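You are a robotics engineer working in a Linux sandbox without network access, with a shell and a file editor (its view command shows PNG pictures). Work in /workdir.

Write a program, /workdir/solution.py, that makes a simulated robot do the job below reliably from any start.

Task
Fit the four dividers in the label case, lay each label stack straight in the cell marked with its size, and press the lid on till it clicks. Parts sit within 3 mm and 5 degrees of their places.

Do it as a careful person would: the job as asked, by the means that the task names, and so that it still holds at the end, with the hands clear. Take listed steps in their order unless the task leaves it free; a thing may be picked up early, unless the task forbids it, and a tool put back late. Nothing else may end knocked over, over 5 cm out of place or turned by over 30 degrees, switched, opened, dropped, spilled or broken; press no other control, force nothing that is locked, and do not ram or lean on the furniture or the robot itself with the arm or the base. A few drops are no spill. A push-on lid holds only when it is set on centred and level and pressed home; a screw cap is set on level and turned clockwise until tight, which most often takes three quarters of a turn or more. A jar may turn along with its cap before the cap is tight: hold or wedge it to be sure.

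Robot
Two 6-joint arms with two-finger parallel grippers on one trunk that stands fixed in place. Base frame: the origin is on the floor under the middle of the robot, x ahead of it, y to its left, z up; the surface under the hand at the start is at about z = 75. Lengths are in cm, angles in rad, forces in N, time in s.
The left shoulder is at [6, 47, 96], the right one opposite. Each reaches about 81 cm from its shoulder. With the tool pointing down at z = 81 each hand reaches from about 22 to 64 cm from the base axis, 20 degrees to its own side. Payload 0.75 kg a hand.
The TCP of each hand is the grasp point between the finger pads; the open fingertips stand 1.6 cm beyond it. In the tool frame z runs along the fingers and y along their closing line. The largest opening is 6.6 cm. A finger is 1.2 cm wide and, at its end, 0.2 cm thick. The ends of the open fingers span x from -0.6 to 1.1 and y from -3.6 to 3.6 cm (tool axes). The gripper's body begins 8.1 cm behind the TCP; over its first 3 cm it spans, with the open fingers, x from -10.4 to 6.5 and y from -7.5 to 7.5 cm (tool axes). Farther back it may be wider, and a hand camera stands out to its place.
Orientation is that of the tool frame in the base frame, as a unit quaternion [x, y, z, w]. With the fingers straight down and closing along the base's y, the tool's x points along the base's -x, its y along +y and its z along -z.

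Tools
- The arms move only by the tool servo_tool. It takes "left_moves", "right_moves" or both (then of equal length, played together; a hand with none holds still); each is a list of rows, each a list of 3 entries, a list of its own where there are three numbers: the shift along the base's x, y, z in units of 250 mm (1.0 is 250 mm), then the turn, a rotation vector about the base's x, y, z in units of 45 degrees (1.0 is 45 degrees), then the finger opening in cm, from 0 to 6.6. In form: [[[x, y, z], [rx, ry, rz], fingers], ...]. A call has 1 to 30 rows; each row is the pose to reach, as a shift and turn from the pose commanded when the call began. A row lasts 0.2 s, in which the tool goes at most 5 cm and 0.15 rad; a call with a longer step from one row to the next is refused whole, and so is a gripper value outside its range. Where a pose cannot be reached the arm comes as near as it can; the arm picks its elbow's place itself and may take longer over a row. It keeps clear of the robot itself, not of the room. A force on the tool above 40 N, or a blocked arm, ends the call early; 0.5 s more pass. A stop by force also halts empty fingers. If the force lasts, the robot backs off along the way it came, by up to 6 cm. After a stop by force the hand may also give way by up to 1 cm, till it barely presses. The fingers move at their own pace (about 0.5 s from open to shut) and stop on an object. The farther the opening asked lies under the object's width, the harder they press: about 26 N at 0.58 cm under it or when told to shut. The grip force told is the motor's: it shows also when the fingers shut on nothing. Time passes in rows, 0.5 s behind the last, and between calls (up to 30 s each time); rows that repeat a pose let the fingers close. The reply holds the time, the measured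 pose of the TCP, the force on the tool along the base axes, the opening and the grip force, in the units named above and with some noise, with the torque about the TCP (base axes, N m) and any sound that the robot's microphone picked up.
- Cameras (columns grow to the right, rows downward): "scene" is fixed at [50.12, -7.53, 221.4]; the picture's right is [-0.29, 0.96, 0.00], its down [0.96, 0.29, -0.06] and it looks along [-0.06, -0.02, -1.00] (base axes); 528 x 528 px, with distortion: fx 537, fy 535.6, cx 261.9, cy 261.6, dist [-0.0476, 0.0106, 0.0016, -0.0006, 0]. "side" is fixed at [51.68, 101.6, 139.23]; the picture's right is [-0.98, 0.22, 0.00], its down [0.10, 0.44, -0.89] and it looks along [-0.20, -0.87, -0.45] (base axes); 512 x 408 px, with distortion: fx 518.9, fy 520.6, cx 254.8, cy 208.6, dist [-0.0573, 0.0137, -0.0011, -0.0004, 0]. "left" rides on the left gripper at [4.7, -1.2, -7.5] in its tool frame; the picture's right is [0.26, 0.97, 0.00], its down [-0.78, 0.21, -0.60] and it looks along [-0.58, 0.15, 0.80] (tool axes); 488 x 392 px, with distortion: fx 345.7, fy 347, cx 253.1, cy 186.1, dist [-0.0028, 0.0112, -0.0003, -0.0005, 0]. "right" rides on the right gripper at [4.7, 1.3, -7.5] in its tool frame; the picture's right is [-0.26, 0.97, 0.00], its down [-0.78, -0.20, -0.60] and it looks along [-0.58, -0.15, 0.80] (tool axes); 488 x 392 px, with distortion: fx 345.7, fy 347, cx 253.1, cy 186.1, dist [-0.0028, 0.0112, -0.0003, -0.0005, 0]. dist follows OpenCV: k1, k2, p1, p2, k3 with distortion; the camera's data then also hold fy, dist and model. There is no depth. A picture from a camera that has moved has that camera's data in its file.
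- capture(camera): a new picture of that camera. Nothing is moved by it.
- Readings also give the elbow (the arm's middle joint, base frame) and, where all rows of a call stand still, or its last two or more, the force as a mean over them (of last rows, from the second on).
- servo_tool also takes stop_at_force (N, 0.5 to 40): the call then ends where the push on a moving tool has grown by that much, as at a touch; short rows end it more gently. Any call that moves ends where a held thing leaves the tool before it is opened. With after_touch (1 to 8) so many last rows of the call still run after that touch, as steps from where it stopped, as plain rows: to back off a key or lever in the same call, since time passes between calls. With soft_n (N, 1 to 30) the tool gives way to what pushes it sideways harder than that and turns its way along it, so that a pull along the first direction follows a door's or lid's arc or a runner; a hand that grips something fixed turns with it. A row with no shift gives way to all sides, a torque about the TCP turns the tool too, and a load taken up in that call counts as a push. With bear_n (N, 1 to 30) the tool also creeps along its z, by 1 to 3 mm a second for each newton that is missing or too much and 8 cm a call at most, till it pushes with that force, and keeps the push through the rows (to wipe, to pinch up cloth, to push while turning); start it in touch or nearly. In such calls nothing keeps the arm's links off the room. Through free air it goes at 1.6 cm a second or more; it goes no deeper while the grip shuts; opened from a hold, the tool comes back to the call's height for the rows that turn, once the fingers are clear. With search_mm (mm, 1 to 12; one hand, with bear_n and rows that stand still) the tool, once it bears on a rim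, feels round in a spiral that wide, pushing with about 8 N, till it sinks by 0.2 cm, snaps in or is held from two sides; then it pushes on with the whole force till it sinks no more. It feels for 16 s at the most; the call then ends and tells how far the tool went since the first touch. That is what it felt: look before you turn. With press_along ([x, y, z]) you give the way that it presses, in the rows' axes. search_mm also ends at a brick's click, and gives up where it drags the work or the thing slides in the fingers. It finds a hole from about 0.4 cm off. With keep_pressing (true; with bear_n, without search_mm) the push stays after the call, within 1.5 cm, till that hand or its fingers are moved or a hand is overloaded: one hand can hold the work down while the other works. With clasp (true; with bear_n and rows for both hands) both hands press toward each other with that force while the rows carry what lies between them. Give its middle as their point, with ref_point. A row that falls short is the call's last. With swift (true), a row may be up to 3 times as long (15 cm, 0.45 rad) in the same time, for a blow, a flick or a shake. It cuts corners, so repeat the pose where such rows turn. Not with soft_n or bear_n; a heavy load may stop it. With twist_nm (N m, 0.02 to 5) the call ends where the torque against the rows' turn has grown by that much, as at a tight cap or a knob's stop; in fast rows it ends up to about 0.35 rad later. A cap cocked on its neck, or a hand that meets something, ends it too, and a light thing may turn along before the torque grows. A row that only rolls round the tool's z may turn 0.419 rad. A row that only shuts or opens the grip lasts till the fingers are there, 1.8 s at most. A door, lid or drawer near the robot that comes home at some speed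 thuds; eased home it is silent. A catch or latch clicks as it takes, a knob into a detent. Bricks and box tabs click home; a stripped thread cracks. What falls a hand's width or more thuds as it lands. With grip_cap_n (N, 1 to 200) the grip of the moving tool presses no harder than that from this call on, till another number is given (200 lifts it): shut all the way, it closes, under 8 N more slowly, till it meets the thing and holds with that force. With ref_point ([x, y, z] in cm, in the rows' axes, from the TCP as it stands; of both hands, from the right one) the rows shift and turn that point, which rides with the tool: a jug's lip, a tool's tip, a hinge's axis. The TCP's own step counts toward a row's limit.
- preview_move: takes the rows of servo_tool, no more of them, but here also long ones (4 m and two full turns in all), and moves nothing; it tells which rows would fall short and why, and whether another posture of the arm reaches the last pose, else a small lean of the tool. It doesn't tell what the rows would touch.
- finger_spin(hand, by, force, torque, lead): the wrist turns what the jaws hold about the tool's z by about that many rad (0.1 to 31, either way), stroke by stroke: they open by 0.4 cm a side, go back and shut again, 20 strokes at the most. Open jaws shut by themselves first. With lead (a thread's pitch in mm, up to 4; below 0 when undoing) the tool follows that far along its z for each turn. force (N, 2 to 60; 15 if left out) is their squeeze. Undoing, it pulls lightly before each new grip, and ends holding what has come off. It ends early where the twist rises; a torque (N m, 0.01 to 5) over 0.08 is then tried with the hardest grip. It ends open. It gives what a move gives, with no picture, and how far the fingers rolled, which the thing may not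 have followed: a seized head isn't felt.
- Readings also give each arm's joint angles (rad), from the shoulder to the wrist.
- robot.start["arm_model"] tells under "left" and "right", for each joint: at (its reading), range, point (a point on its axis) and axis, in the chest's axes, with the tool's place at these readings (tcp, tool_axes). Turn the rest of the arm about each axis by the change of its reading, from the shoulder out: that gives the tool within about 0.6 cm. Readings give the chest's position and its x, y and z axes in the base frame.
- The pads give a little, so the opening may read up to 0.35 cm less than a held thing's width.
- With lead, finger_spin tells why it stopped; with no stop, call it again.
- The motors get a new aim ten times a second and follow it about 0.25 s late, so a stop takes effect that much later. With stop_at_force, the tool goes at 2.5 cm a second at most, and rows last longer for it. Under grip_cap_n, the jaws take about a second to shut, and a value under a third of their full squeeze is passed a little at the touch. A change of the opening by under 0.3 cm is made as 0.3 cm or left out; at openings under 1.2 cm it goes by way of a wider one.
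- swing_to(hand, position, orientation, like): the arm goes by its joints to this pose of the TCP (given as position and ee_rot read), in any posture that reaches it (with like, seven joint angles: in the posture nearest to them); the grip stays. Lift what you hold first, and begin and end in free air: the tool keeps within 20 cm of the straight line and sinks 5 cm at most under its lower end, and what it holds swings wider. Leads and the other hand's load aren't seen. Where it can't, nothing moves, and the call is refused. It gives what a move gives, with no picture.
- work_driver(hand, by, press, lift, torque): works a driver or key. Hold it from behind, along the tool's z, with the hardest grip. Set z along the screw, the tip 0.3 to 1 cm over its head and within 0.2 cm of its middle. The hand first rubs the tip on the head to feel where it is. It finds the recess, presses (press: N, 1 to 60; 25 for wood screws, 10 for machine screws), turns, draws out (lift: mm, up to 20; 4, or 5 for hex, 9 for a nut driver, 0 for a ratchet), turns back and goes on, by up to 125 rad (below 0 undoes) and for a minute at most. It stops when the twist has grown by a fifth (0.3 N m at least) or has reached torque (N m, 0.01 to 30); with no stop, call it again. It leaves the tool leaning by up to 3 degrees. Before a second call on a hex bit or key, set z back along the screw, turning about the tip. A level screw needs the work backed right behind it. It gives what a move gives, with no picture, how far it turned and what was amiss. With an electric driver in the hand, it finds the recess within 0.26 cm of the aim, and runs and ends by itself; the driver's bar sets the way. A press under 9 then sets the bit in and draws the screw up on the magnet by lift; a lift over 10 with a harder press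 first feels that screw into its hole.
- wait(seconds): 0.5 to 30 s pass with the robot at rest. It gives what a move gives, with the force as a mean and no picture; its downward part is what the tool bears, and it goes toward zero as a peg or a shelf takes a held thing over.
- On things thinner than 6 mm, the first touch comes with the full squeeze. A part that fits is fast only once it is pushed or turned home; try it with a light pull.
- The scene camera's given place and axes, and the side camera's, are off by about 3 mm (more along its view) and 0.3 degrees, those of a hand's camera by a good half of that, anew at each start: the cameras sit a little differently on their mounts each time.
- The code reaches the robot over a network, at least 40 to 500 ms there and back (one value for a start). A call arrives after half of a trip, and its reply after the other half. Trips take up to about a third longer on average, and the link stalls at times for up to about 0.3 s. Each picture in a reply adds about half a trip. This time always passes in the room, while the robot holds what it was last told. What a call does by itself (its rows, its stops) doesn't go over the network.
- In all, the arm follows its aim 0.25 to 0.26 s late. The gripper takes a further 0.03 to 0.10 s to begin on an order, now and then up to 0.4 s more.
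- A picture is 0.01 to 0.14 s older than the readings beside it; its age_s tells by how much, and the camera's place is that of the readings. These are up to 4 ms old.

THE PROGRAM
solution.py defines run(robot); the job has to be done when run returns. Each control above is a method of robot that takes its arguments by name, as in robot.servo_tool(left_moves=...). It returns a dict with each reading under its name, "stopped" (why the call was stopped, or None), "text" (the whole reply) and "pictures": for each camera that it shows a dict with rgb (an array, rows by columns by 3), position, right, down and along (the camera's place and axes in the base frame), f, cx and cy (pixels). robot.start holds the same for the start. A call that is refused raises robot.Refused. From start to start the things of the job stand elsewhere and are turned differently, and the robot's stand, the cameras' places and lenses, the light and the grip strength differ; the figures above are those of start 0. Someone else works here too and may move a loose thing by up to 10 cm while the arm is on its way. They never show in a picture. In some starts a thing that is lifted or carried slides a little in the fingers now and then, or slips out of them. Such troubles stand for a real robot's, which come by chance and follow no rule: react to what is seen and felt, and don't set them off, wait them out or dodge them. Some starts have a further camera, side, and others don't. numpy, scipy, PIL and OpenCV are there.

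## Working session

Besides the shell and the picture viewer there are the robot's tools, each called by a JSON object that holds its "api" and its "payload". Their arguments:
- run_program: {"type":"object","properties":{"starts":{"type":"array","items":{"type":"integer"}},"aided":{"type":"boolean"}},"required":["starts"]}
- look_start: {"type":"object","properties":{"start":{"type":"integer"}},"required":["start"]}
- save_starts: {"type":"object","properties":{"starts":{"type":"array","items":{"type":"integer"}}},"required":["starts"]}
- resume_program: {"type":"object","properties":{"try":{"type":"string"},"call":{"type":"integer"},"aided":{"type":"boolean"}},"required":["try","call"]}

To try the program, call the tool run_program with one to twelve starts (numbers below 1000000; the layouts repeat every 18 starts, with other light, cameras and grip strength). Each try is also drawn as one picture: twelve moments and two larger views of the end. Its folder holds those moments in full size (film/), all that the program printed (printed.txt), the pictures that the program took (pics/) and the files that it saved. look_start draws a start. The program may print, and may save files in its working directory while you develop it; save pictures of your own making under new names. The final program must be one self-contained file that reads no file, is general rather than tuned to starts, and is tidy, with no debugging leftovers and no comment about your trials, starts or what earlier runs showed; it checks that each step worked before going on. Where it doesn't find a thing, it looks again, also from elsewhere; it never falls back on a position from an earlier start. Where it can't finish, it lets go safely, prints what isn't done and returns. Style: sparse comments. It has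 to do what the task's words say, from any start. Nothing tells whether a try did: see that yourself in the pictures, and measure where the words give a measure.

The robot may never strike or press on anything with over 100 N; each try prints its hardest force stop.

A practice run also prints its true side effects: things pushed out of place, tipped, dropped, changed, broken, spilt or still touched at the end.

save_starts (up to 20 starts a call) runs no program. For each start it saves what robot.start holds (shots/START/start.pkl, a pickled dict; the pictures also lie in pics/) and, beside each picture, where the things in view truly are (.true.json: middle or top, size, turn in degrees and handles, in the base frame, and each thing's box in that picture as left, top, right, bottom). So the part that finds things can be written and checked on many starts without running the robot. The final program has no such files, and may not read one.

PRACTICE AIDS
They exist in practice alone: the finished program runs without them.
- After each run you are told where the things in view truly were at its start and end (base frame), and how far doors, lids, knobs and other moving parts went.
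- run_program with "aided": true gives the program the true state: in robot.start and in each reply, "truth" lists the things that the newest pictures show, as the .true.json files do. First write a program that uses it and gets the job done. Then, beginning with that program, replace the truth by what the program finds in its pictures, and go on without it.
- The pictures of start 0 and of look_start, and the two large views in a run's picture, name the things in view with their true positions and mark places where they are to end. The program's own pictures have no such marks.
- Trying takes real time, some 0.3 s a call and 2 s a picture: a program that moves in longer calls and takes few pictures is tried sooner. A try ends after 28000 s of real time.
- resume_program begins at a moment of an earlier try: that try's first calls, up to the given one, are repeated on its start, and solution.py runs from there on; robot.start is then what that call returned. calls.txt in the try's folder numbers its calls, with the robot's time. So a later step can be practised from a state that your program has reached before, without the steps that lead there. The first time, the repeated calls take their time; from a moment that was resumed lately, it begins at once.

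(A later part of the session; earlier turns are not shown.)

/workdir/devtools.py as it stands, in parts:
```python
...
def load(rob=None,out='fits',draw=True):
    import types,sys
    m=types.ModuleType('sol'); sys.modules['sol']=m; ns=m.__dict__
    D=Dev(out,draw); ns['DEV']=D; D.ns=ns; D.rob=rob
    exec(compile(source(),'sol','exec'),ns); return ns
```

```bash
cd /workdir && cat src/d_job.py
```

```text
# ---------------------------------------------------------------- the job

class Job:
    def __init__(self, robot):
        self.robot, self.world = robot, World()
        self.left, self.right = self.arms = [Arm(robot, self.world, name) for name in ('left', 'right')]
        scene = robot.start['pictures']['scene']
        mount = pose(scene['position'], np.c_[scene['right'], scene['down'], scene['along']])
        self.scene = Body(self.world, 'camera', parent=self.world.table, local=mount)
        self.case = Body(self.world, 'case', [case_shape()], (WALL, CASE[1]))
        self.lid = Body(self.world, 'lid', [lid_shape(BEIGE), lid_shape(DARK)], HANDLE)
        self.stacks = [Body(self.world, size, [stack_shape(colour), band_shape(colour)], STACK)
                       for size, (colour, _) in SIZES.items()]
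        self.dividers = [Body(self.world, name, [divider_shape(length)], (length, THICK))
                         for name, length in (('long divider', LONG), ('short divider', SHORT)) * 2]
        self.todo = self.dividers[::2] + self.dividers[1::2] + self.stacks + [self.lid]
        self.rack = self.tray = self.relay = None
        self.snapped = False

    # ---- moving

    def play(self, aims, pause=0, **options):
        """Commands each arm's list of poses; tells why it stopped early, if it did."""
        count = max(map(len, aims.values())) + pause
        aims = {arm: rows + rows[-1:] * (count - len(rows)) for arm, rows in aims.items()}
        for first in range(0, count, 30):
            moves = {arm.name + '_moves': [arm.row(aim) for aim in rows[first:first + 30]] for arm, rows in aims.items()}
            reply = self.robot.servo_tool(**moves, **options)
            self.snapped |= 'snap' in reply['text'] or 'click' in reply['text']
            DEV.reply = reply  #DEV
            for arm in self.arms:
                arm.read(reply)
            for arm, rows in aims.items():
                arm.aim = rows[first:first + 30][-1]
            if reply['stopped']:
                for arm in aims:
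                    arm.anchor(1.0)
                return reply['stopped']

    def move(self, ways, pace=4.2, touching=False, **options):
        """Takes each arm through its list of tool poses."""
        aims = {arm: arm.plan(targets, pace) if targets else [arm.aim] for arm, targets in ways.items()}
        stopped = self.play(aims, **options)
        DEV.move(locals())  #DEV
        for arm in self.arms:
            if arm.load and arm.gap < 0.4 * arm.load.width:
                thing, arm.load = arm.load, None
                thing.put(thing.pose, thing.play)
                thing.play = on_table(0.7, 3)
                raise Trouble('it left the fingers')
        if stopped:
            raise Trouble(stopped)
        if not touching:
            for arm in ways:
                arm.anchor(1.0 if len(aims[arm]) > 3 else 0.6)

    def go(self, arm, *targets, **options):
        self.move({arm: targets}, **options)

    def press(self, arm, force):
        """Bears down in steps till the arm feels this force or something snaps home."""
        for _ in range(4 + int(force / 3)):
            lack = force - np.linalg.norm(arm.force)
            if lack < 1.5 or self.snapped or self.play({arm: [arm.harder(min(0.8 * lack, 4))]}, pause=1):
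                break
            DEV.say('  press', arm.force, arm.pose[:3, 3], self.snapped)  #DEV

    def bear(self, arm, force):
        self.play({arm: [arm.harder(share * force) for share in (0.4, 0.7, 1)]}, pause=1)

    def settle(self, arm, target, shift, angle, tries=3):
        """Corrects the tool's pose till it lies within these limits, given along and across the fingers and in height."""
        level = turn(Z * yaw_of(target))
        for _ in range(tries):
            miss = diff(target, arm.pose)
            if (abs(miss[:3] @ level) < shift).all() and np.linalg.norm(miss[3:]) < angle * DEG:
                break
            self.go(arm, target, pace=2.0)

    def trim(self, arm, target, axes=(X, Y), tries=6):
        """Lines the tool up along these of its axes and in yaw with the wrist, whose joints have the least play."""
        level = np.array(axes) @ turn(Z * yaw_of(target)).T
        for _ in range(tries):
            miss = diff(target, arm.pose)
            miss[:3] = np.clip(level @ miss[:3], -0.4, 0.4) @ level
            if np.linalg.norm(miss[:3]) + 8 * abs(miss[5]) < 0.09:
                break
            self.play({arm: [arm.swivel(0.85 * miss)]}, pause=1)
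        DEV.say('    trim', _, level @ diff(target, arm.pose)[:3], diff(target, arm.pose)[5] / DEG)  #DEV

    def grip(self, arm, opening, **options):
        arm.opening = opening
        self.go(arm, touching=True, pause=1, **options)

    def lift(self, arm, height=3.0, pace=1.0):
        self.go(arm, arm.within_reach(raised(arm.pose, height)), pace=pace)

    def over(self, arm, target, height=TABLE + 11):
        """A way to the target that crosses the things at a safe height."""
        if np.linalg.norm(diff(target, arm.pose)[:2]) < 2:
            return [target]
        return [arm.within_reach(raised(T, height - T[2, 3])) for T in (arm.pose, target) if T[2, 3] < height - 0.5] + [target]

    def aside(self, arm):
        """A waiting pose clear of the other arm's work."""
        return hand((34, self.case.pose[1, 3] + 9 + 30 * arm.side, 90), 90 * arm.side, 20)

    def approach(self, arm, target):
        other = self.right if arm is self.left else self.left
        self.move({arm: self.over(arm, arm.within_reach(target)), other: self.over(other, self.aside(other))})

    def park(self):
        self.move({arm: self.over(arm, hand((12, 22 * arm.side, 98), 90 * arm.side, 0), TABLE + 18) for arm in self.arms})

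    # ---- looking

    def view(self, arm):
        view = View(self.robot.capture(camera=arm.name)['pictures'][arm.name], arm.camera)
        if arm.gap > 6 and arm.fingers_seen < 3:
            arm.fingers.shapes = [fingers_shape(arm.gap)]
            arm.fingers_seen += self.world.fit(view, [arm.fingers], least=0.55)
        for other in self.arms:
            view.cover(other.pose, finger_hulls(other.gap) + (BODY_HULLS if other is not arm else []))
        return view

    def spot(self, view, *bodies, least=0.5):
        """Fits things, allowing for a push or a slide since they were last seen."""
        for share in (0.07, 1):
            for body in bodies:
                body.loosen(share * body.play)
            if self.world.fit(view, bodies, least):
                return True
        return False

    def sight(self, arm, thing):
        """Measures a thing with this hand's camera."""
        bodies = [divider for divider in self.dividers if divider.loose] if thing in self.dividers else [thing]
        least = 0.6 if thing is self.case else 0.35 if thing in self.dividers else 0.45
        if not self.spot(self.view(arm), *bodies, least=least):
            raise Trouble(f'the {thing.name} is not where it was')

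    def aim_camera(self, arm, point, bearing, elevation, distance):
        """Tool pose whose camera sees the point from that side, just ahead of the open fingers."""
        away = turn(Z * bearing * DEG) @ turn(-Y * elevation * DEG) @ X
        right = turn(Z * bearing * DEG) @ -Y
        R = np.c_[right, np.cross(-away, right), -away] @ turn(-X * 7 * DEG)
        return arm.within_reach(pose(point + distance * away, R) @ inv(arm.camera.local))

    def watch_pose(self, bearing):
        return self.aim_camera(self.left, apply(self.case.pose, 2 * Z), bearing, 38, 30)

    def overviews(self, bodies, closer):
        """Pictures from above: the scene camera's, and the hands' from over where the things were and along the table."""
        known = [body.pose[:3, 3] for body in bodies if body.local is not None]
        places = [None] + known[:1] + [np.array([42, y, TABLE]) for y in (15, -10, -40)]
        for place in places[1:] + places[:1] if closer else places:
            self.park()
            if place is None:
                yield View(self.robot.capture(camera='scene')['pictures']['scene'], self.scene)
            else:
                arm = self.left if place[1] > 0 else self.right
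                self.go(arm, self.aim_camera(arm, place, 90 * arm.side, 80, 36))
                yield self.view(arm)

    def survey(self, bodies, closer=False):
        """Finds things anew, looking from elsewhere for those that do not show."""
        for view in self.overviews(bodies, closer):
            found = self.find_case(view, bodies) + self.find_lid(view, bodies) + self.find_dividers(view, bodies)
            found += self.find_stacks(view, [stack for stack in self.stacks if stack in bodies])
            bodies = [body for body in bodies if body not in found]
            if not bodies:
                return
        raise Trouble('not found: ' + ', '.join(body.name for body in bodies))

    def floor(self, xy):
        """Height of the ground at a place."""
        trays = [(T, size) for T, size in ((self.rack, RACK), (self.tray, TRAY)) if T is not None]
        on_tray = self.tray is None or any((abs((xy - T[:2, 3]) @ T[:2, :2]) < size / 2).all() for T, size in trays)
        return TRAY_FLOOR if on_tray else TABLE

    def find_case(self, view, wanted):
        if self.case not in wanted:
            return []
        plan, sketch = Plan(view, TABLE + CASE_FLOOR), list(self.case.shape.sketch)
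        for thing in self.dividers + self.stacks:
            if thing.parent is self.case:
                sketch.append((*thing.local[:2, 3], *abs(thing.local[:2, :2]) @ thing.size[:2], DARK))
                if thing in self.stacks:
                    sketch.append((*thing.local[:2, 3], STACK[0], BAND, SIZES[thing.name][0]))
        scores, turns = plan.scores(sketch, YAWS)
        if self.case.local is not None:
            scores *= np.linalg.norm(plan.xy - self.case.pose[:2, 3], axis=2) < 16
        score, xy, yaw = plan.best(scores, turns)
        DEV.say('case', score, xy, yaw / DEG)  #DEV
        if score < 0.45:
            return []
        self.case.put(flat(*xy, TABLE, yaw), on_table(0.3, 2))
        return [self.case]

    def find_lid(self, view, wanted):
        if self.lid not in wanted:
            return []
        plan = Plan(view, TRAY_FLOOR + HANDLE[2] - 0.5)
        scores, turns = plan.scores(self.lid.shape.sketch, YAWS)
        score, xy, yaw = plan.best(scores * plan.plain(10), turns)
        DEV.say('lid', score, xy, yaw / DEG)  #DEV
        if score < 0.5:
            return []
        self.lid.put(flat(*xy, self.floor(xy), yaw), on_table(0.45, 3))
        return [self.lid]

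    def find_dividers(self, view, wanted):
        slots = {divider: RACK[1] / 2 - (k + 1) * RACK_PITCH for k, divider in enumerate(self.dividers) if divider in wanted}
        if not slots:
            return []
        plan = Plan(view, TRAY_FLOOR + 0.5 * HIGH)
        sketch = [(0, 0, *(RACK + 3), DARK), (0, 0, *RACK, BEIGE)] + [(0, y, SHORT, 0.4, GREY) for y in slots.values()]
        score, xy, yaw = plan.best(*plan.scores(sketch, YAWS / 2))
        DEV.say('rack', score, xy, yaw / DEG)  #DEV
        if score < 0.4:
            return []
        self.rack = flat(*xy, TRAY_FLOOR, yaw)
        for divider, y in slots.items():
            divider.put(self.rack @ pose(y * Y), on_table(0.4, 1.5))
        return list(slots)

    def find_stacks(self, view, stacks):
        if not stacks or self.case.local is None:
            return []
        plan = Plan(view, TRAY_FLOOR + STACK[2] - 0.2)
        hue = cv2.blur(plan.map, (9, 9))[..., 1:]
        hue -= np.median(hue[(abs(hue).max(2) < 0.2) & plan.plain(2)], 0)
        light = tone(plan.rgb).max(2)
        ends = cv2.erode(cv2.blur(light, (1, 7)), np.ones((1, 3)))
        ends = np.maximum(np.roll(ends, 8, 1), np.roll(ends, -8, 1))
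        banded = cv2.dilate(np.clip((cv2.blur(light, (9, 7)) - ends) / 0.3, 0, 1), np.ones((3, 3)))
        banded *= ~plan.inside(self.case.pose, CASE)
        maps = []
        for stack in stacks:
            scores, turns = plan.scores(stack.shape.sketch, YAWS[::2])
            want = 0.62 * channels(SIZES[stack.name][0])[1:]
            maps.append((scores * banded / (1 + ((hue - want) ** 2).sum(2) / (0.12 + 0.25 * np.linalg.norm(want)) ** 2), turns))
        middle = np.median([plan.best(*m)[1] for m in maps], 0) if self.tray is None else self.tray[:2, 3]
        merit = np.array([scores * (np.linalg.norm(plan.xy - middle, axis=2) < 24) for scores, _ in maps])
        found = []
        while merit.max() > 0.15:
            k = merit.max((1, 2)).argmax()
            score, xy, yaw = plan.best(merit[k], maps[k][1])
            merit[k], merit[:, np.linalg.norm(plan.xy - xy, axis=2) < 2.6] = -1, -1
            stacks[k].put(flat(*xy, self.floor(xy), yaw), on_table(0.4, 5))
            found.append(stacks[k])
            DEV.say(stacks[k].name, score, xy, yaw / DEG)  #DEV
        return found

    def calibrate(self, case):
        """Learns the arms' errors from the case, seen from two sides."""
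        seen = []
        for near, heading, tilt, bearing in (((0, -1, 12), -90, 33, 125), ((-6, -2, 8), -35, 10, 90)):
            above = self.right.within_reach(hand(case.pose[:3, 3] + near, heading, tilt))
            self.move({self.right: [above], self.left: [self.watch_pose(bearing)]})
            seen.append([self.spot(self.view(arm), case, least=0.6) for arm in (self.right, self.left)])
        if not np.any(seen, 0).all():
            raise Trouble('it is not in sight')
```

```bash
cd /workdir && cat src/e_steps.py
```

```text
    # ---- taking and letting go

    def clasp(self, arm, thing, grasp, opening, squeeze=200):
        """Grips the thing with the tool at `grasp` in its frame."""
        def above(height):
            return arm.within_reach(raised(thing.pose @ grasp, height))

        arm.opening = 6.6
        thin = thing in self.dividers  # these show only from beside
        self.approach(arm, above(6) @ pose(4 * thin * Y))
        self.sight(arm, thing)
        self.go(arm, above(2.5), pace=1.5)
        if not thin:
            self.sight(arm, thing)
        DEV.true(self, thing, 'pick')  #DEV
        arm.opening = opening
        self.go(arm, above(1.6), pace=1.5, pause=1)
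        self.settle(arm, above(1.6), (0.3, 0.2, 0.3), 1.0)
        self.go(arm, above(0), pace=1.0)
        self.settle(arm, above(0), (0.2, 0.12, 0.15), 1.0)
        self.grip(arm, 0, grip_cap_n=squeeze)
        if not 0.4 * thing.width < arm.gap < thing.width + 0.5:
            raise Trouble('it is not between the fingers')

    def take(self, arm, thing, grasp, opening, squeeze=200):
        self.clasp(arm, thing, grasp, opening, squeeze)
        closing = abs(grasp[:3, 1]).round()
        slide = diff(inv(thing.pose) @ arm.pose, grasp) * np.r_[1 - closing, closing]
        arm.load, thing.play = thing, np.r_[0.6 * (1 - closing) + 0.04, (5 * closing + 0.7) * DEG]
        thing.source = thing.pose
        thing.put(arm.pose @ inv(shifted(grasp, slide)), 0.3 * thing.play + spread(0.02, 0.2), arm)
        self.lift(arm)

    def release(self, arm, opening, parent=None):
        thing, arm.load = arm.load, None
        thing.put(thing.pose, spread(0.1, 0.5), parent)
        thing.play = on_table(0.5, 3)
        self.grip(arm, opening, grip_cap_n=200)
        self.lift(arm)

    def set_down(self, arm, place):
        thing = arm.load
        self.go(arm, *self.over(arm, arm.within_reach(raised(place, 3) @ inv(thing.local)), TABLE + 8.5))
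        self.spot(self.view(arm), thing)
        self.go(arm, raised(place, -0.1) @ inv(thing.local), pace=1.0, touching=True)
        if thing.pose[2, 3] > place[2, 3] + 0.8:
            raise Trouble('something is in its way')
        self.release(arm, thing.width + 1.3)
        thing.put(flat(*thing.pose[:2, 3], place[2, 3], yaw_of(thing.pose)), on_table(0.3, 4))

    def put_back(self, arm):
        self.set_down(arm, arm.load.source)

    def bring(self, thing, place, height, bearing=None):
        """Carries the held thing over its place, with the left hand's camera watching from this side."""
        arm = thing.parent
        if not arm.reaches(self.carry_to(thing, place), -0.7):
            self.put_back(arm)
            raise Trouble('its place is out of reach')
        ways = {arm: self.over(arm, arm.within_reach(self.carry_to(thing, raised(place, height))), TABLE + 9)}
        if bearing:
            self.left.opening, ways[self.left] = 6.6, [self.watch_pose(bearing)]
        self.move(ways)

    def carry_to(self, thing, place):
        """Tool pose that brings the held thing to this place in the case's frame."""
        return self.case.pose @ place @ inv(thing.local)

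    def misfit(self, thing, place):
        """Shift and turn of the thing from its place in the case, in the place's axes."""
        return diff(inv(self.case.pose @ place) @ thing.pose, pose())

    def watch(self, lid):
        """Measures the case and the lid over it with the left hand's camera; tells whether the case shows."""
        view = self.view(self.left)
        shows = self.spot(view, self.case, least=0.55)
        self.spot(view, lid, least=0.45)
        DEV.true(self, lid, 'rel', flat(0, 0, LID_SEAT))  #DEV
        return shows

    # ---- case

    def draw_case(self):
        """Draws the case nearer by its near wall where the far cells lie out of reach."""
        case = self.case

        def reached(shift):
            cells = [pose(-shift * X) @ case.pose @ self.cell(stack) for stack in self.stacks if stack in self.todo]
            return all(self.plan_stack(self.right, cell, cell)[0] < 50 for cell in cells)

        way = next((shift for shift in np.arange(0, 15, 0.5) if reached(shift)), 15)
        if way:
            DEV.say('draw', way)  #DEV
            arm, grasp = self.right, hand(np.array([(WALL - CASE[0]) / 2, 0, CASE[2] - 0.7]), -90, 10)
            self.clasp(arm, case, grasp, 1.4, squeeze=14)
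            start = arm.pose
            self.go(arm, pose(-(way + 0.5) * X) @ start, pace=0.5, touching=True)
            case.put(pose(diff(arm.pose, start)[:3] * (1, 1, 0)) @ case.pose, on_table(0.3, 2))
            self.grip(arm, 1.2, grip_cap_n=200)
            self.lift(arm)
            arm.opening = 6.6
            self.lift(arm, 5, 3)
            self.sight(arm, case)

    # ---- dividers

    def seat(self, divider):
        row = 1 if self.dividers.index(divider) < 2 else -1
        if divider.length == LONG:
            return flat(row * PITCH[0] / 2, 0, CASE_FLOOR, row * np.pi / 2)
        return flat(0, row * PITCH[1] / 2, CASE_FLOOR)

    def slanted(self, divider, gap, height, slope=0.0, across=0.0):
        """A place over the seat, given by the divider's leading lower corner: its gap to the wall and its height."""
        half = divider.length / 2
        return self.seat(divider) @ pose((gap - half - 0.05, across, height), turn(-Y * slope)) @ pose(half * X)

    def rest(self, divider):
        """Where the divider lies on the far rim and on the floor or a long divider, beside its slots."""
        gap, (reach, height) = 1.6, (1.6, 0) if divider.length == LONG else (4.8, HIGH)
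        slope = (DEPTH - height) / (divider.length + 0.1 - reach)
        return gap, height - (reach - gap) * slope, np.arctan(slope), np.sign(inv(self.seat(divider))[1, 3])

    def take_divider(self, divider):
        arm, options = self.right, []
        arm.opening = 6.6
        self.approach(arm, self.aim_camera(arm, divider.pose[:3, 3], -90, 55, 24))
        self.sight(arm, divider)
        DEV.true(self, divider, 'side')  #DEV
        for heading, flip, tilt in itertools.product((0, 180), (0, np.pi), range(-20, 31, 5)):
            grasp = hand(0.5 * Z - np.cos(heading * DEG) * tilt / 30 * X, heading, tilt)
            pick = divider.pose @ flat(0, 0, 0, flip) @ grasp
            put, rest = (self.case.pose @ place @ grasp for place in (self.seat(divider), self.slanted(divider, *self.rest(divider))))
            if put[1, 0] > -0.5 and all(arm.reaches(raised(T, h), 1) for T in (pick, put, rest) for h in (0, 4)):
                options.append((abs(tilt - 15) + 4 * abs(arm.joints(pick) - arm.joints(put))[5], grasp, flip))
        if not options:
            raise Trouble('it or its place is out of reach')
        _, grasp, flip = min(options, key=lambda option: option[0])
        divider.local = divider.local @ flat(0, 0, 0, flip)
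        self.take(arm, divider, grasp, 2.0)

    def gauge(self, divider):
        """Presses the held divider down at its rest, which sets its slope and height in the fingers."""
        arm, rest = self.right, self.slanted(divider, *self.rest(divider))
        self.bring(divider, rest, 6.5 - rest[2, 3])
        self.sight(arm, self.case)
        DEV.true(self, divider, 'held', self.seat(divider))  #DEV
        self.go(arm, self.carry_to(divider, raised(rest, 1)), pace=1.0)
        self.go(arm, self.carry_to(divider, rest), pace=0.6, touching=True)
        self.bear(arm, 10)
        self.go(arm, arm.pose, touching=True)
        self.sight(arm, self.case)
        off = self.misfit(divider, rest)
        DEV.say('  rest', off / spread(1, 1))  #DEV
        divider.put(self.case.pose @ rest @ twist(off * (1, 1, 0, 1, 0, 1)), spread(0.03, 0.2), arm)
        DEV.true(self, divider, 'gauged', self.seat(divider))  #DEV

    def touch_wall(self, divider, height, slope, across, leeway, reach):
        """Slides the leading end along till it pushes the case, which tells where that end is; gives the correction."""
        arm, seat, held = self.right, self.seat(divider), divider.local
        lead = min(HIGH, DEPTH - height) * np.sin(slope)
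        near, goal, beyond = (self.slanted(divider, lead + gap, height, slope, across) for gap in (0.7, 0, -0.5))

        def back_off(way):
            self.go(arm, way, self.carry_to(divider, near), pace=0.6)
            self.settle(arm, self.carry_to(divider, near), (0.3, 0.15, leeway / 2), 0.7)

        back_off(raised(arm.pose, 0.4))
        for _ in range(8):
            before = self.case.pose @ seat
            self.go(arm, self.carry_to(divider, beyond), pace=0.4, touching=True)
            high = self.misfit(divider, goal)[2]
            if abs(high) > leeway:
                DEV.true(self, divider, 'missed', seat)  #DEV
                back_off(raised(self.carry_to(divider, near), max(0, high)))
                self.sight(arm, self.case)
                continue
            self.case.loosen(np.r_[0.3 * abs(seat[:3, 0]), 0.5 * DEG * Z])
            self.sight(arm, self.case)
            DEV.true(self, divider, 'pushed', seat)  #DEV
            divider.local = divider.local @ pose(-self.misfit(divider, goal)[0] * X)
            correction, pushed = (inv(held) @ divider.local)[0, 3], (inv(self.case.pose @ seat) @ before)[0, 3]
            DEV.say('  case went', -pushed, correction)  #DEV
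            if pushed > 0.11:
                return correction
            if correction > reach:
                break
        divider.local = held
        raise Trouble('it does not meet the wall')

    def push_home(self, divider):
        """Levels the divider between the rim and the ribs, lines it up, rocks it into its slots and lowers it."""
        arm, seat = self.right, self.seat(divider)

        def at(gap, height, slope=0.0, across=0.0):
            return self.carry_to(divider, self.slanted(divider, gap, height, slope, across))

        self.trim(arm, at(0, 2.2), [Y], 2)
        self.go(arm, at(-0.2, 2.05, 0.6 / divider.length), at(-0.25, 2.15), pace=0.25, touching=True)
        self.case.loosen(np.r_[0.15 * abs(seat[:3, 0]), 0.3 * DEG * Z])
        self.sight(arm, self.case)
        DEV.true(self, divider, 'level', seat)  #DEV
        self.trim(arm, at(0, 2.15), [Y])
        DEV.peek(self, divider, 'entry', seat)  #DEV
        self.go(arm, at(0, 1.7), pace=0.25, touching=True)
        DEV.peek(self, divider, 'in', seat)  #DEV
        for across in (0.2, -0.2, 0):
            self.trim(arm, at(0, 1.7, across=across), [Y], 2)
            DEV.peek(self, divider, 'rocked', seat)  #DEV
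        for height in (1.3, 0.9, 0.5, -0.1):
            self.go(arm, at(0.05, height), pace=0.4, touching=True)
            DEV.peek(self, divider, 'lower', seat)  #DEV
            if self.misfit(divider, seat)[2] > min(height + 0.9, 1.75):
                break
        else:
            self.bear(arm, 4)
        DEV.say('  down', self.misfit(divider, seat) / spread(1, 1), arm.force)  #DEV
        if self.misfit(divider, seat)[2] > 0.3:
            raise Trouble('it sticks above its place')
        self.go(arm, arm.pose, touching=True)
        self.release(arm, 1.3, self.case)
        divider.put(self.case.pose @ seat, spread(0.03, 0.2), self.case)
        DEV.peek(self, divider, 'placed', seat)  #DEV

    def fit_divider(self, divider):
        if not self.right.load:
            self.draw_case()
            self.take_divider(divider)
        _, height, slope, across = self.rest(divider)
        for _ in range(2):
            self.gauge(divider)
            if abs(self.touch_wall(divider, height + 0.35, slope, across, leeway=0.4, reach=2.0)) < 0.45:
                break
        self.touch_wall(divider, 2.34, 0.7 / divider.length, 0, leeway=0.22, reach=0.6)
        self.push_home(divider)

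    # ---- stacks

    def cell(self, stack):
        return flat(*PITCH * SIZES[stack.name][1], CASE_FLOOR)

    def plan_stack(self, arm, source, goal, rough=False):
        """Cost and grasp for moving a stack; a rough grasp may be a little askew."""
        options = [(np.inf, None)]
        skews = range(0, 16, 5) if rough else [0]
        for tilt, lean, skew in itertools.product((10, 15, 20, 25, 30, 35), skews, skews):
            grasp = hand((STACK[2] - 0.75 + 0.49 * np.sin(tilt * DEG)) * Z, (90 + skew) * arm.side, tilt, lean * arm.side)
            room = REACH - max(arm.stretch(raised(T @ grasp, h)) for T in (source, goal) for h in (0, 3))
            if room > 0.3 and all(arm.reaches(T @ grasp) for T in (source, goal)):
                options.append((tilt + 3 * lean + 4 * skew + 15 * max(0, 2 - room), grasp))
        return min(options, key=lambda option: option[0])

    def pass_on(self, stack):
        """The left hand sets the stack down where the right one reaches it."""
        arm, options = self.left, []
        for yaw in range(0, -36, -5):
            goal = flat(*self.relay, TRAY_FLOOR, yaw * DEG)
            cost, grasp = self.plan_stack(arm, stack.pose, goal, rough=True)
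            options.append((cost + self.plan_stack(self.right, goal, self.case.pose @ self.cell(stack))[0] - 0.3 * yaw, goal, grasp))
        cost, goal, grasp = min(options, key=lambda option: option[0])
        if cost == np.inf:
            raise Trouble('it is out of reach')
        self.take(arm, stack, grasp, 3.8, squeeze=14)
        self.set_down(arm, goal)

    def fetch_stack(self, stack):
        self.draw_case()
        goal = self.case.pose @ self.cell(stack)
        if all(self.plan_stack(arm, stack.pose, goal)[1] is None for arm in self.arms):
            self.pass_on(stack)
        arm = min(self.arms, key=lambda arm: self.plan_stack(arm, stack.pose, goal)[0])
        grasp = self.plan_stack(arm, stack.pose, goal)[1]
        if grasp is None:
            raise Trouble('it is out of reach')
        if stack.parent is self.case:
            self.take(arm, stack, raised(grasp, min(self.clearance(stack, grasp), 0.25)), 3.3, squeeze=14)
        else:
            self.take(arm, stack, grasp, 3.8, squeeze=14)

    def clearance(self, stack, tool):
        """How much higher tilted fingers must stay in a cell beside a wall."""
        return 0.016 * max(0, np.arccos(-tool[2, 2]) / DEG - 15) * abs(SIZES[stack.name][1][0])

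    def lay_stack(self, stack):
        if stack.parent not in self.arms:
            self.fetch_stack(stack)
        arm, cell = stack.parent, self.cell(stack)
        self.bring(stack, cell, 5.5)
        for height in (3.0, 1.1):
            view = self.view(arm)
            if not self.spot(view, self.case, least=0.6) and height > 2:
                raise Trouble('the case is not where it was')
            self.spot(view, stack)
            DEV.true(self, stack, 'rel', cell)  #DEV
            self.go(arm, self.carry_to(stack, raised(cell, height)), pace=1.0)
            self.settle(arm, self.carry_to(stack, raised(cell, height)), (0.2, 0.2, 0.3), 1.5)
        height = 0.12 + self.clearance(stack, arm.pose)
        low = self.carry_to(stack, raised(cell, height))
        self.go(arm, raised(low, 0.08), pace=0.6)
        self.settle(arm, low, (0.3, 0.3, 0.14), 1.5, 2)
        self.trim(arm, low, tries=4)
        off = self.misfit(stack, cell)
        DEV.say('  down', off / spread(1, 1), height)  #DEV
        if off[2] > height + 0.6:
            raise Trouble('something is in its way')
        self.release(arm, arm.gap + (0.4 if cell[0, 3] else 0.8), self.case)
        stack.put(self.case.pose @ cell @ flat(*off[:2], 0, off[5]), on_table(0.15, 2), self.case)
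        arm.opening = 6.6
        self.lift(arm, 3, 4)
        view = self.view(arm)
        self.spot(view, self.case, least=0.6)
        if not self.spot(view, stack):
            raise Trouble('it does not show in its cell')
        DEV.true(self, stack, 'placed', cell)  #DEV
        off = self.misfit(stack, cell)
        if np.hypot(*off[:2]) > 0.21 or abs(off[5]) > 3.5 * DEG:
            raise Trouble('it lies askew')

    # ---- lid

    def close_lid(self, lid):
        arm, seat = self.right, flat(0, 0, LID_SEAT)
        if not arm.load:
            grasps = [hand((LID[2] + 0.35) * Z, -90, tilt) for tilt in range(0, 31, 5)]
            grasps = [g for g in grasps if all(arm.reaches(raised(T @ g, 4), 1) for T in (lid.pose, self.case.pose @ seat))]
            if not grasps:
                raise Trouble('it is out of reach')
            self.take(arm, lid, grasps[0], 3.5)
        self.snapped = False
        self.bring(lid, seat, 4.5, 125)
        shows = self.watch(lid)
        self.move({arm: [self.carry_to(lid, raised(seat, 2.5))], self.left: [self.watch_pose(90)]})
        if not (self.watch(lid) and shows):
            raise Trouble('the case is not where it was')
        for _ in range(3):
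            self.settle(arm, self.carry_to(lid, raised(seat, 1.0)), (0.08, 0.08, 0.2), 0.5, 4)
            self.watch(lid)
            self.settle(arm, self.carry_to(lid, raised(seat, 0.9)), (0.08, 0.08, 0.2), 0.5)
            self.go(arm, self.carry_to(lid, raised(seat, 0.1)), pace=0.4, touching=True)
            self.press(arm, 36)
            if not self.snapped:
                self.play({arm: [arm.harder(12)]}, pause=2)
            DEV.say('snapped', self.snapped, arm.force, self.misfit(lid, seat) / spread(1, 1))  #DEV
            if self.snapped:
                break
            self.lift(arm, 2)
            self.watch(lid)
        else:
            raise Trouble('it does not click')
        self.go(arm, arm.pose, touching=True)
        self.release(arm, 3.5, self.case)
        DEV.true(self, lid, 'placed', seat)  #DEV

    # ---- the whole job

    def regroup(self, thing, closer):
        """Backs off and finds the case and what is loose anew."""
        for arm in self.arms:
            if arm.pose[2, 3] < TABLE + 7:
                if not arm.load:
                    self.grip(arm, min(arm.gap + 0.4, 6.6))
                self.lift(arm, 4)
        kind = next((group for group in (self.dividers, self.stacks) if thing in group), [thing])
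        self.survey([body for body in {*kind, self.case} if body.loose], closer)

    def attempt(self, step, thing):
        for count in range(6):
            DEV.say('==', thing.name, count); DEV.save(self)  #DEV
            try:
                if count:
                    self.regroup(thing, closer=count % 3 == 0)
                return step(thing)
            except Trouble as trouble:
                print(f'{thing.name}: {trouble}')
                DEV.trouble(self, thing)  #DEV
        raise Trouble(f'gave up on the {thing.name}')

    def prepare(self):
        self.survey([self.case] + self.todo)
        places = np.array([stack.pose[:2, 3] for stack in self.stacks])
        self.tray, self.relay = flat(*places.mean(0), TRAY_FLOOR), places[places.sum(1).argmin()] - 0.5
        self.attempt(self.calibrate, self.case)

    def work(self):
        while self.todo:
            thing, step = self.todo[0], self.close_lid
            if thing in self.dividers:
                step = self.fit_divider
            elif thing in self.stacks:
                step = self.lay_stack
                thing = min(self.todo[:-1], key=lambda stack: np.linalg.norm(stack.pose[:2, 3] - self.relay))
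            self.attempt(step, thing)
            self.todo.remove(thing)

    def leave(self):
        """Puts back what is still held and takes the hands away."""
        for arm in self.arms:
            with contextlib.suppress(Trouble, self.robot.Refused):
                if arm.load:
                    self.put_back(arm)
            with contextlib.suppress(Trouble, self.robot.Refused):
                if arm.load:
                    self.release(arm, arm.gap + 1)
        with contextlib.suppress(Trouble, self.robot.Refused):
            self.park()


def run(robot):
    job = Job(robot)
    try:
        job.prepare()
        job.work()
    except (Trouble, robot.Refused) as trouble:
        print(f'{trouble}; not done: ' + ', '.join(thing.name for thing in job.todo))
    job.leave()
```

```bash
cd /workdir && cat devtools.py && cat wrapper.py && cat exp_full.py && cat summ.py && cat ed.py && cat build.py && cat t27.py 2>/dev/null; nproc
```

```text
import numpy as np, cv2, pickle, os, time, gzip
np.set_printoptions(precision=2,suppress=True,linewidth=200)
PARTS=['a_base','b_see','c_world','d_job','e_steps']
def source(dev=True):
    s=''.join(open(f'/workdir/src/{p}.py').read() for p in PARTS if os.path.exists(f'/workdir/src/{p}.py'))
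    if not dev: s=''.join(l for l in s.splitlines(True) if not l.rstrip().endswith('#DEV'))
    return s
class Dev:
    def __init__(s,out='fits',draw=True): s.n=0; s.k=0; s.out=out; s.draw=draw; s.ns=None; s.quiet=False; s.pic=0; os.makedirs(out,exist_ok=True)
    def say(s,*a): print(*[f'c{s.rob.n}']*(a[0]=='=='),*[np.round(x,2) if isinstance(x,(float,np.floating,np.ndarray)) else x for x in a],flush=True)
    def save(s,job):
        class P(pickle.Pickler):
            def persistent_id(_,o): return 'robot' if o is job.robot else None
        if isinstance(s.rob,Recorder): P(open(f'job{s.rob.n}.pkl','wb')).dump(job)
    def true(s,job,thing,label,place=None):
        ns=s.ns; tr=s.rob.last.get('truth'); tr=tr.get('things') if isinstance(tr,dict) else tr; out=[]
        if place is not None: out+=[job.misfit(thing,place)/ns['spread'](1,1)]
        if tr:
            name='label stack' if thing in job.stacks else 'case lid' if thing is job.lid else 'label case' if thing is job.case else thing.name
            c=[t for t in tr if t['name']==name]; k=[t for t in tr if t['name']=='label case']
            if c:
                t=min(c,key=lambda t:np.linalg.norm(t['centre']-thing.pose[:3,3]-[0,0,1]))
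                if place is None: out+=['true-est',np.array(t['centre'][:2])-thing.pose[:2,3]]
                elif k:
                    C=ns['flat'](*k[0]['centre'][:2],75,np.radians(k[0]['yaw']+90))@place; T=ns['flat'](*t['centre'][:2],t['foot_top_z'][0],np.radians(t['yaw']+90*('divider' not in name)))
                    d=ns['inv'](C)@T; out+=['true',d[:3,3],int(round((np.degrees(ns['yaw_of'](d))+90)%180-90)),t['tilt']]
        s.say(' '*2*(label!='placed')+label,*out)
    def peek(s,job,thing,label,place=None):
        if getattr(s,'peeking',False): s.rob.capture(camera='scene'); s.true(job,thing,label,place)
    def trouble(s,job,thing):
        if isinstance(s.rob,Recorder): s.say('  (trouble at call',s.rob.n,')')
    def restore(s,path):
        class U(pickle.Unpickler):
            def persistent_load(_,o): return s.rob
        return U(open(path,'rb')).load()
    def move(s,L):
        ns=s.ns; r=s.reply
        if s.quiet and not r['stopped']: return
        for arm,t in L['ways'].items():
            e=ns['diff'](arm.pose,t[-1]) if t else np.zeros(6)
            print(f"  t{r['time']:.0f} c{s.rob.n} {arm.name[0]} n{len(L['aims'][arm])}",np.round(arm.pose[:3,3],1),'err',np.round(e[:3]*10,1),np.round(e[3:]*57.3,1),'F',np.round(arm.force),'g',arm.gap,(r['stopped'] or '')[:110],' '.join(x for x in r['text'].split('\n') if any(w in x.lower() for w in ('sound','click','thud','heard'))),flush=True)
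    def fit(s,L):
        view,seen=L['view'],L['seen']; good=(abs(L['miss'])<1.2)&(L['trust']>.1); hue=seen.right_hues(view); ok=not(L['share']<L['least'] or L['surprise']>80 or hue<.45)
        s.n+=1; names='+'.join(b.name[:5] for b in L['bodies']) if len(L['bodies'])<4 else f"{L['bodies'][0].name[:5]}+{len(L['bodies'])-1}"
        rms=np.sqrt(np.mean(L['miss'][good]**2)) if good.any() else 9
        print(f"  fit{s.n} {view.camera.parent.name[0]} {names} n{len(good)} share {L['share']:.2f} rms {rms:.2f} sur {L['surprise']:.0f} hue {hue:.2f}",'' if ok else 'FAIL',flush=True)
        if s.draw:
            z=2; im=cv2.resize(((view.rgb/255)**.8*255).astype(np.uint8)[:,:,::-1],None,fx=z,fy=z,interpolation=cv2.INTER_CUBIC).copy()
            cv2.drawContours(im,cv2.findContours(cv2.resize(view.mask,None,fx=z,fy=z),cv2.RETR_LIST,cv2.CHAIN_APPROX_SIMPLE)[0],-1,(160,90,0),1)
            for u,g in zip(view.project(seen.points()),good): cv2.circle(im,tuple(np.round(((u+.5)*z-.5)*8).astype(int)),12,(0,255,0) if g else (0,0,255),-1,cv2.LINE_AA,3)
            cv2.imwrite(f'{s.out}/{s.n:03d}.jpg',im,[cv2.IMWRITE_JPEG_QUALITY,88])
class Recorder:
    def __init__(s,robot):
        s.robot=robot; s.start=robot.start; s.Refused=robot.Refused; s.f=open('tape.pkl','wb'); s.n=0; s.last=robot.start; s.put('start',{},robot.start)
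    def put(s,name,kw,r):
        r=dict(r); r['pictures']={c:dict(p,rgb=cv2.imencode('.png',p['rgb'])[1]) for c,p in r.get('pictures',{}).items()}
        pickle.dump((name,kw,r),s.f); s.f.flush()
    def __getattr__(s,name):
        def call(**kw):
            r=getattr(s.robot,name)(**kw); s.n+=1; s.last=r; s.put(name,kw,r); return r
        return call
def tape(path):
    out=[]
    with open(path+'/tape.pkl','rb') as f:
        while True:
            try: name,kw,r=pickle.load(f)
            except Exception: return out
            for p in r['pictures'].values(): p['rgb']=cv2.imdecode(p['rgb'],1)
            out.append((name,kw,r))
class End(BaseException): pass
class Replay:
    class Refused(Exception): pass
    def __init__(s,path): s.t=tape(path); s.start=s.last=s.t[0][2]; s.n=0
    def __getattr__(s,name):
        def call(**kw):
            if s.n+1>=len(s.t): raise End('tape end')
            n,k,r=s.t[s.n+1]
            if n!=name or k.get('camera')!=kw.get('camera'): raise End(f'diverged at {s.n+1}: {name} {kw.get("camera")} vs {n} {k.get("camera")}')
            s.n+=1; s.last=r; return r
        return call
def load(rob=None,out='fits',draw=True):
    import types,sys
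    m=types.ModuleType('sol'); sys.modules['sol']=m; ns=m.__dict__
    D=Dev(out,draw); ns['DEV']=D; D.ns=ns; D.rob=rob
    exec(compile(source(),'sol','exec'),ns); return ns
import sys; sys.path.insert(0,'/workdir')
import devtools, contextlib, traceback
def run(robot):
    rob=devtools.Recorder(robot); ns=devtools.load(rob); e={}
    with open('log.txt','w') as f, contextlib.redirect_stdout(f):
        try:
            exec(open('/workdir/exp.py').read(),e); e['main'](ns,rob)
        except Exception: traceback.print_exc(file=f)
def main(ns,robot):
    ns['run'](robot); robot.capture(camera='scene')
import sys,re,glob
for d in sorted(glob.glob(f'runs/{sys.argv[1]}_*'),key=lambda d:int(d.split('start')[1])):
    L=open(d+'/log.txt').read().splitlines()
    t=[l for l in L if l.startswith('  t') and l[3].isdigit()]
    print('##',d,t[-1].split()[:2] if t else '', 'fits',sum(l.startswith('  fit') for l in L),'FAIL',sum(l.endswith('FAIL') for l in L))
    head=''; pl=[]
    for l in L:
        if re.match(r'c\d+ ==',l): head=l
        elif l.startswith('placed'):
            m=re.search(r'true \[(.*?)\] (\S+) (\S+)',l)
            if m:
                x=[float(v) for v in m.group(1).split()]; pl.append(f"{head.split()[2][:5]}:{(x[0]**2+x[1]**2)**.5:.2f}/{m.group(2)}"+(f"/z{x[2]:.1f}t{m.group(3)}" if abs(x[2])>.11 or int(m.group(3))>1 else ''))
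        elif l.startswith('  missed'): print('   ',head,'missed')
        elif l.startswith('snapped False') or l.startswith('draw'): print('   ',head,l[:100])
        elif re.match(r'[\w ]+: |gave up|Traceback|  File|\w+Error|not found',l): print('   ',head,'|',l[:200])
    print('   ',' '.join(pl))
A,B,C,D,E=['src/%s.py'%p for p in ('a_base','b_see','c_world','d_job','e_steps')]
def sub(f,a,b):
    s=open(f).read(); assert s.count(a)==1,(f,a,s.count(a)); open(f,'w').write(s.replace(a,b))
def between(f,a,b,new):
    s=open(f).read(); i=s.index(a); j=s.index(b,i); open(f,'w').write(s[:i]+new+s[j:])
import devtools,sys
open(sys.argv[1],'w').write(devtools.source(dev=False))
# collects overview pictures with the job state and the truth
import devtools,glob,re,pickle,numpy as np,sys,io,contextlib
out=[]
for d in sorted(glob.glob('runs/019_*')+glob.glob('runs/020_*')):
    rob=devtools.Replay(d); ns=devtools.load(rob,'/tmp/fits',draw=False); Job=ns['Job']; fc=Job.find_case
    def hook(self,view,wanted,d=d,rob=rob,fc=fc):
        tr=rob.last.get('truth'); tr=tr.get('things') if isinstance(tr,dict) else tr
        out.append(dict(run=d,n=rob.n,pic=rob.last['pictures'],cam=view.camera.pose.copy(),scene=view.camera is self.scene,truth=tr,table=self.world.table.pose.copy(),mask=view.mask,
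          inside=[(t.name,t.local.copy()) for t in self.dividers+self.stacks if t.parent is self.case],case=None if self.case.local is None else self.case.pose.copy()))
        return fc(self,view,wanted)
    Job.find_case=hook
    with contextlib.redirect_stdout(io.StringIO()):
        try: ns['run'](rob)
        except devtools.End as x: print(d,x,file=sys.stderr)
pickle.dump(out,open('t27.pkl','wb')); print(len(out))
2
```

```bash
cd /workdir && export OMP_NUM_THREADS=1 && cat > t28.py <<'EOF'
import devtools,pickle,numpy as np,types,cv2,sys
ns=devtools.load(None,'/tmp/fits',draw=False); globals().update({k:v for k,v in ns.items() if not k.startswith('__')})
R=pickle.load(open('t27.pkl','rb'))
for i,r in enumerate(R):
    k=[t for t in r['truth'] if t['name']=='label case'] if r['truth'] else []
    print(i,r['run'],r['n'],r['scene'],len(r['inside']),list(r['pic']), k[0]['centre'] if k else None, k[0]['yaw'] if k else None, None if r['case'] is None else r['case'][:2,3])
EOF
python t28.py
```

```text
0 runs/019_start131 2 True 0 ['scene'] [50.5, -6.0, 76.5] -90.0 None
1 runs/019_start131 358 True 10 ['scene'] [42.2, -5.8, 76.5] -91.0 [43.46 -5.38]
2 runs/019_start196 2 True 0 ['scene'] [53.3, -11.3, 76.5] -91.0 None
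3 runs/019_start196 105 True 1 ['scene'] [50.0, -11.6, 76.5] -95.0 [ 49.89 -12.08]
4 runs/019_start196 225 True 3 ['scene'] [48.3, -10.6, 76.5] -96.0 [ 48.37 -10.93]
5 runs/019_start262 2 True 0 ['scene'] [45.4, -16.1, 76.5] -89.0 None
6 runs/019_start262 223 True 6 ['scene'] [43.5, -16.3, 76.5] -92.0 [ 43.61 -16.42]
7 runs/019_start262 288 True 8 ['scene'] [43.5, -16.3, 76.5] -92.0 [ 43.55 -16.32]
8 runs/019_start282 2 True 0 ['scene'] [41.6, -11.7, 76.5] -88.0 None
9 runs/019_start282 398 True 12 ['scene'] [40.5, -11.3, 76.5] -92.0 [ 40.11 -10.93]
10 runs/019_start301 2 True 0 ['scene'] [37.9, -6.8, 76.5] -96.0 None
11 runs/019_start301 214 True 6 ['scene'] [36.6, -6.8, 76.5] -98.0 [37.05 -6.41]
12 runs/019_start323 2 True 0 ['scene'] [45.5, -21.4, 76.5] -93.0 None
13 runs/019_start323 201 True 5 ['scene'] [44.1, -21.2, 76.5] -95.0 [ 43.67 -21.42]
14 runs/020_start1008 2 True 0 ['scene'] [46.7, -11.6, 76.5] -89.0 None
15 runs/020_start1027 2 True 0 ['scene'] [42.0, -5.1, 76.5] -89.0 None
16 runs/020_start1046 2 True 0 ['scene'] [36.3, -11.4, 76.5] -91.0 None
17 runs/020_start1046 299 True 9 ['scene'] [35.2, -11.3, 76.5] -93.0 [ 35.33 -11.6 ]
18 runs/020_start1046 366 True 11 ['scene'] [35.4, -11.3, 76.5] -93.0 [ 35.44 -11.61]
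19 runs/020_start1065 2 True 0 ['scene'] [43.6, -15.9, 76.5] -96.0 None
20 runs/020_start1084 2 True 0 ['scene'] [52.3, -11.9, 76.5] -94.0 None
21 runs/020_start1084 423 True 11 ['scene'] [49.8, -11.2, 76.5] -96.0 [ 49.9  -11.89]
22 runs/020_start1104 2 True 0 ['scene'] [41.8, -1.1, 76.5] -91.0 None
23 runs/020_start1104 359 True 11 ['scene'] [40.6, -0.5, 76.5] -94.0 [40.75 -0.88]
24 runs/020_start1123 2 True 0 ['scene'] [50.5, -15.3, 76.5] -86.0 None
25 runs/020_start1123 213 True 6 ['scene'] [49.7, -15.2, 76.5] -87.0 [ 49.17 -15.48]
26 runs/020_start1123 258 True 7 ['scene'] [49.7, -15.2, 76.5] -87.0 [ 49.19 -15.42]
27 runs/020_start1142 2 True 0 ['scene'] [42.8, -6.0, 76.5] -88.0 None
28 runs/020_start1142 264 True 8 ['scene'] [41.6, -6.2, 76.5] -91.0 [41.99 -6.61]
29 runs/020_start1161 2 True 0 ['scene'] [48.1, -23.0, 76.5] -88.0 None
30 runs/020_start1161 128 True 2 ['scene'] [47.4, -22.8, 76.5] -89.0 [ 47.44 -22.73]
31 runs/020_start1181 3 True 0 ['scene'] [50.0, -11.8, 76.5] -96.0 None
32 runs/020_start1181 7 False 0 ['left'] [50.0, -11.8, 76.5] -96.0 [ 49.5 -12. ]
33 runs/020_start1181 407 True 11 ['scene'] [48.9, -11.6, 76.5] -98.0 [ 49.22 -11.76]
34 runs/020_start1181 411 False 11 ['left'] [48.9, -11.6, 76.5] -98.0 [ 49.22 -11.76]
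35 runs/020_start1181 416 False 11 ['left'] [48.9, -11.6, 76.5] -98.0 [ 49.22 -11.76]
36 runs/020_start1181 421 False 11 ['right'] [48.9, -11.6, 76.5] -98.0 [ 49.22 -11.76]
37 runs/020_start1181 430 True 11 ['scene'] [48.9, -11.6, 76.5] -98.0 [ 49.25 -11.76]
38 runs/020_start1181 434 False 11 ['left'] [48.9, -11.6, 76.5] -98.0 [ 49.25 -11.76]
39 runs/020_start1181 439 False 11 ['left'] [48.9, -11.6, 76.5] -98.0 [ 49.25 -11.76]
40 runs/020_start1181 444 False 11 ['right'] [48.9, -11.6, 76.5] -98.0 [ 49.25 -11.76]
41 runs/020_start1181 451 False 11 ['left'] [48.9, -11.6, 76.5] -98.0 [ 49.25 -11.75]
42 runs/020_start1181 456 False 11 ['left'] [48.9, -11.6, 76.5] -98.0 [ 49.25 -11.75]
43 runs/020_start1181 461 False 11 ['right'] [48.9, -11.6, 76.5] -98.0 [ 49.25 -11.75]
44 runs/020_start1202 2 True 0 ['scene'] [52.0, -10.1, 76.5] -88.0 None
45 runs/020_start1202 259 True 6 ['scene'] [47.9, -10.4, 76.5] -91.0 [ 48.05 -11.13]
46 runs/020_start1202 393 True 9 ['scene'] [48.0, -10.4, 76.5] -92.0 [ 48.17 -11.06]
47 runs/020_start1221 2 True 0 ['scene'] [32.2, -1.0, 76.5] -91.0 None
48 runs/020_start1221 171 True 3 ['scene'] [31.1, -0.2, 76.5] -94.0 [30.89 -0.4 ]
49 runs/020_start1221 207 True 3 ['scene'] [30.3, -0.2, 76.5] -95.0 [30.17 -0.22]
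50 runs/020_start1221 398 True 11 ['scene'] [29.6, -0.4, 76.5] -96.0 [29.86 -0.52]
51 runs/020_start1221 402 True 11 ['scene'] [29.6, -0.4, 76.5] -96.0 [29.75 -0.5 ]
```

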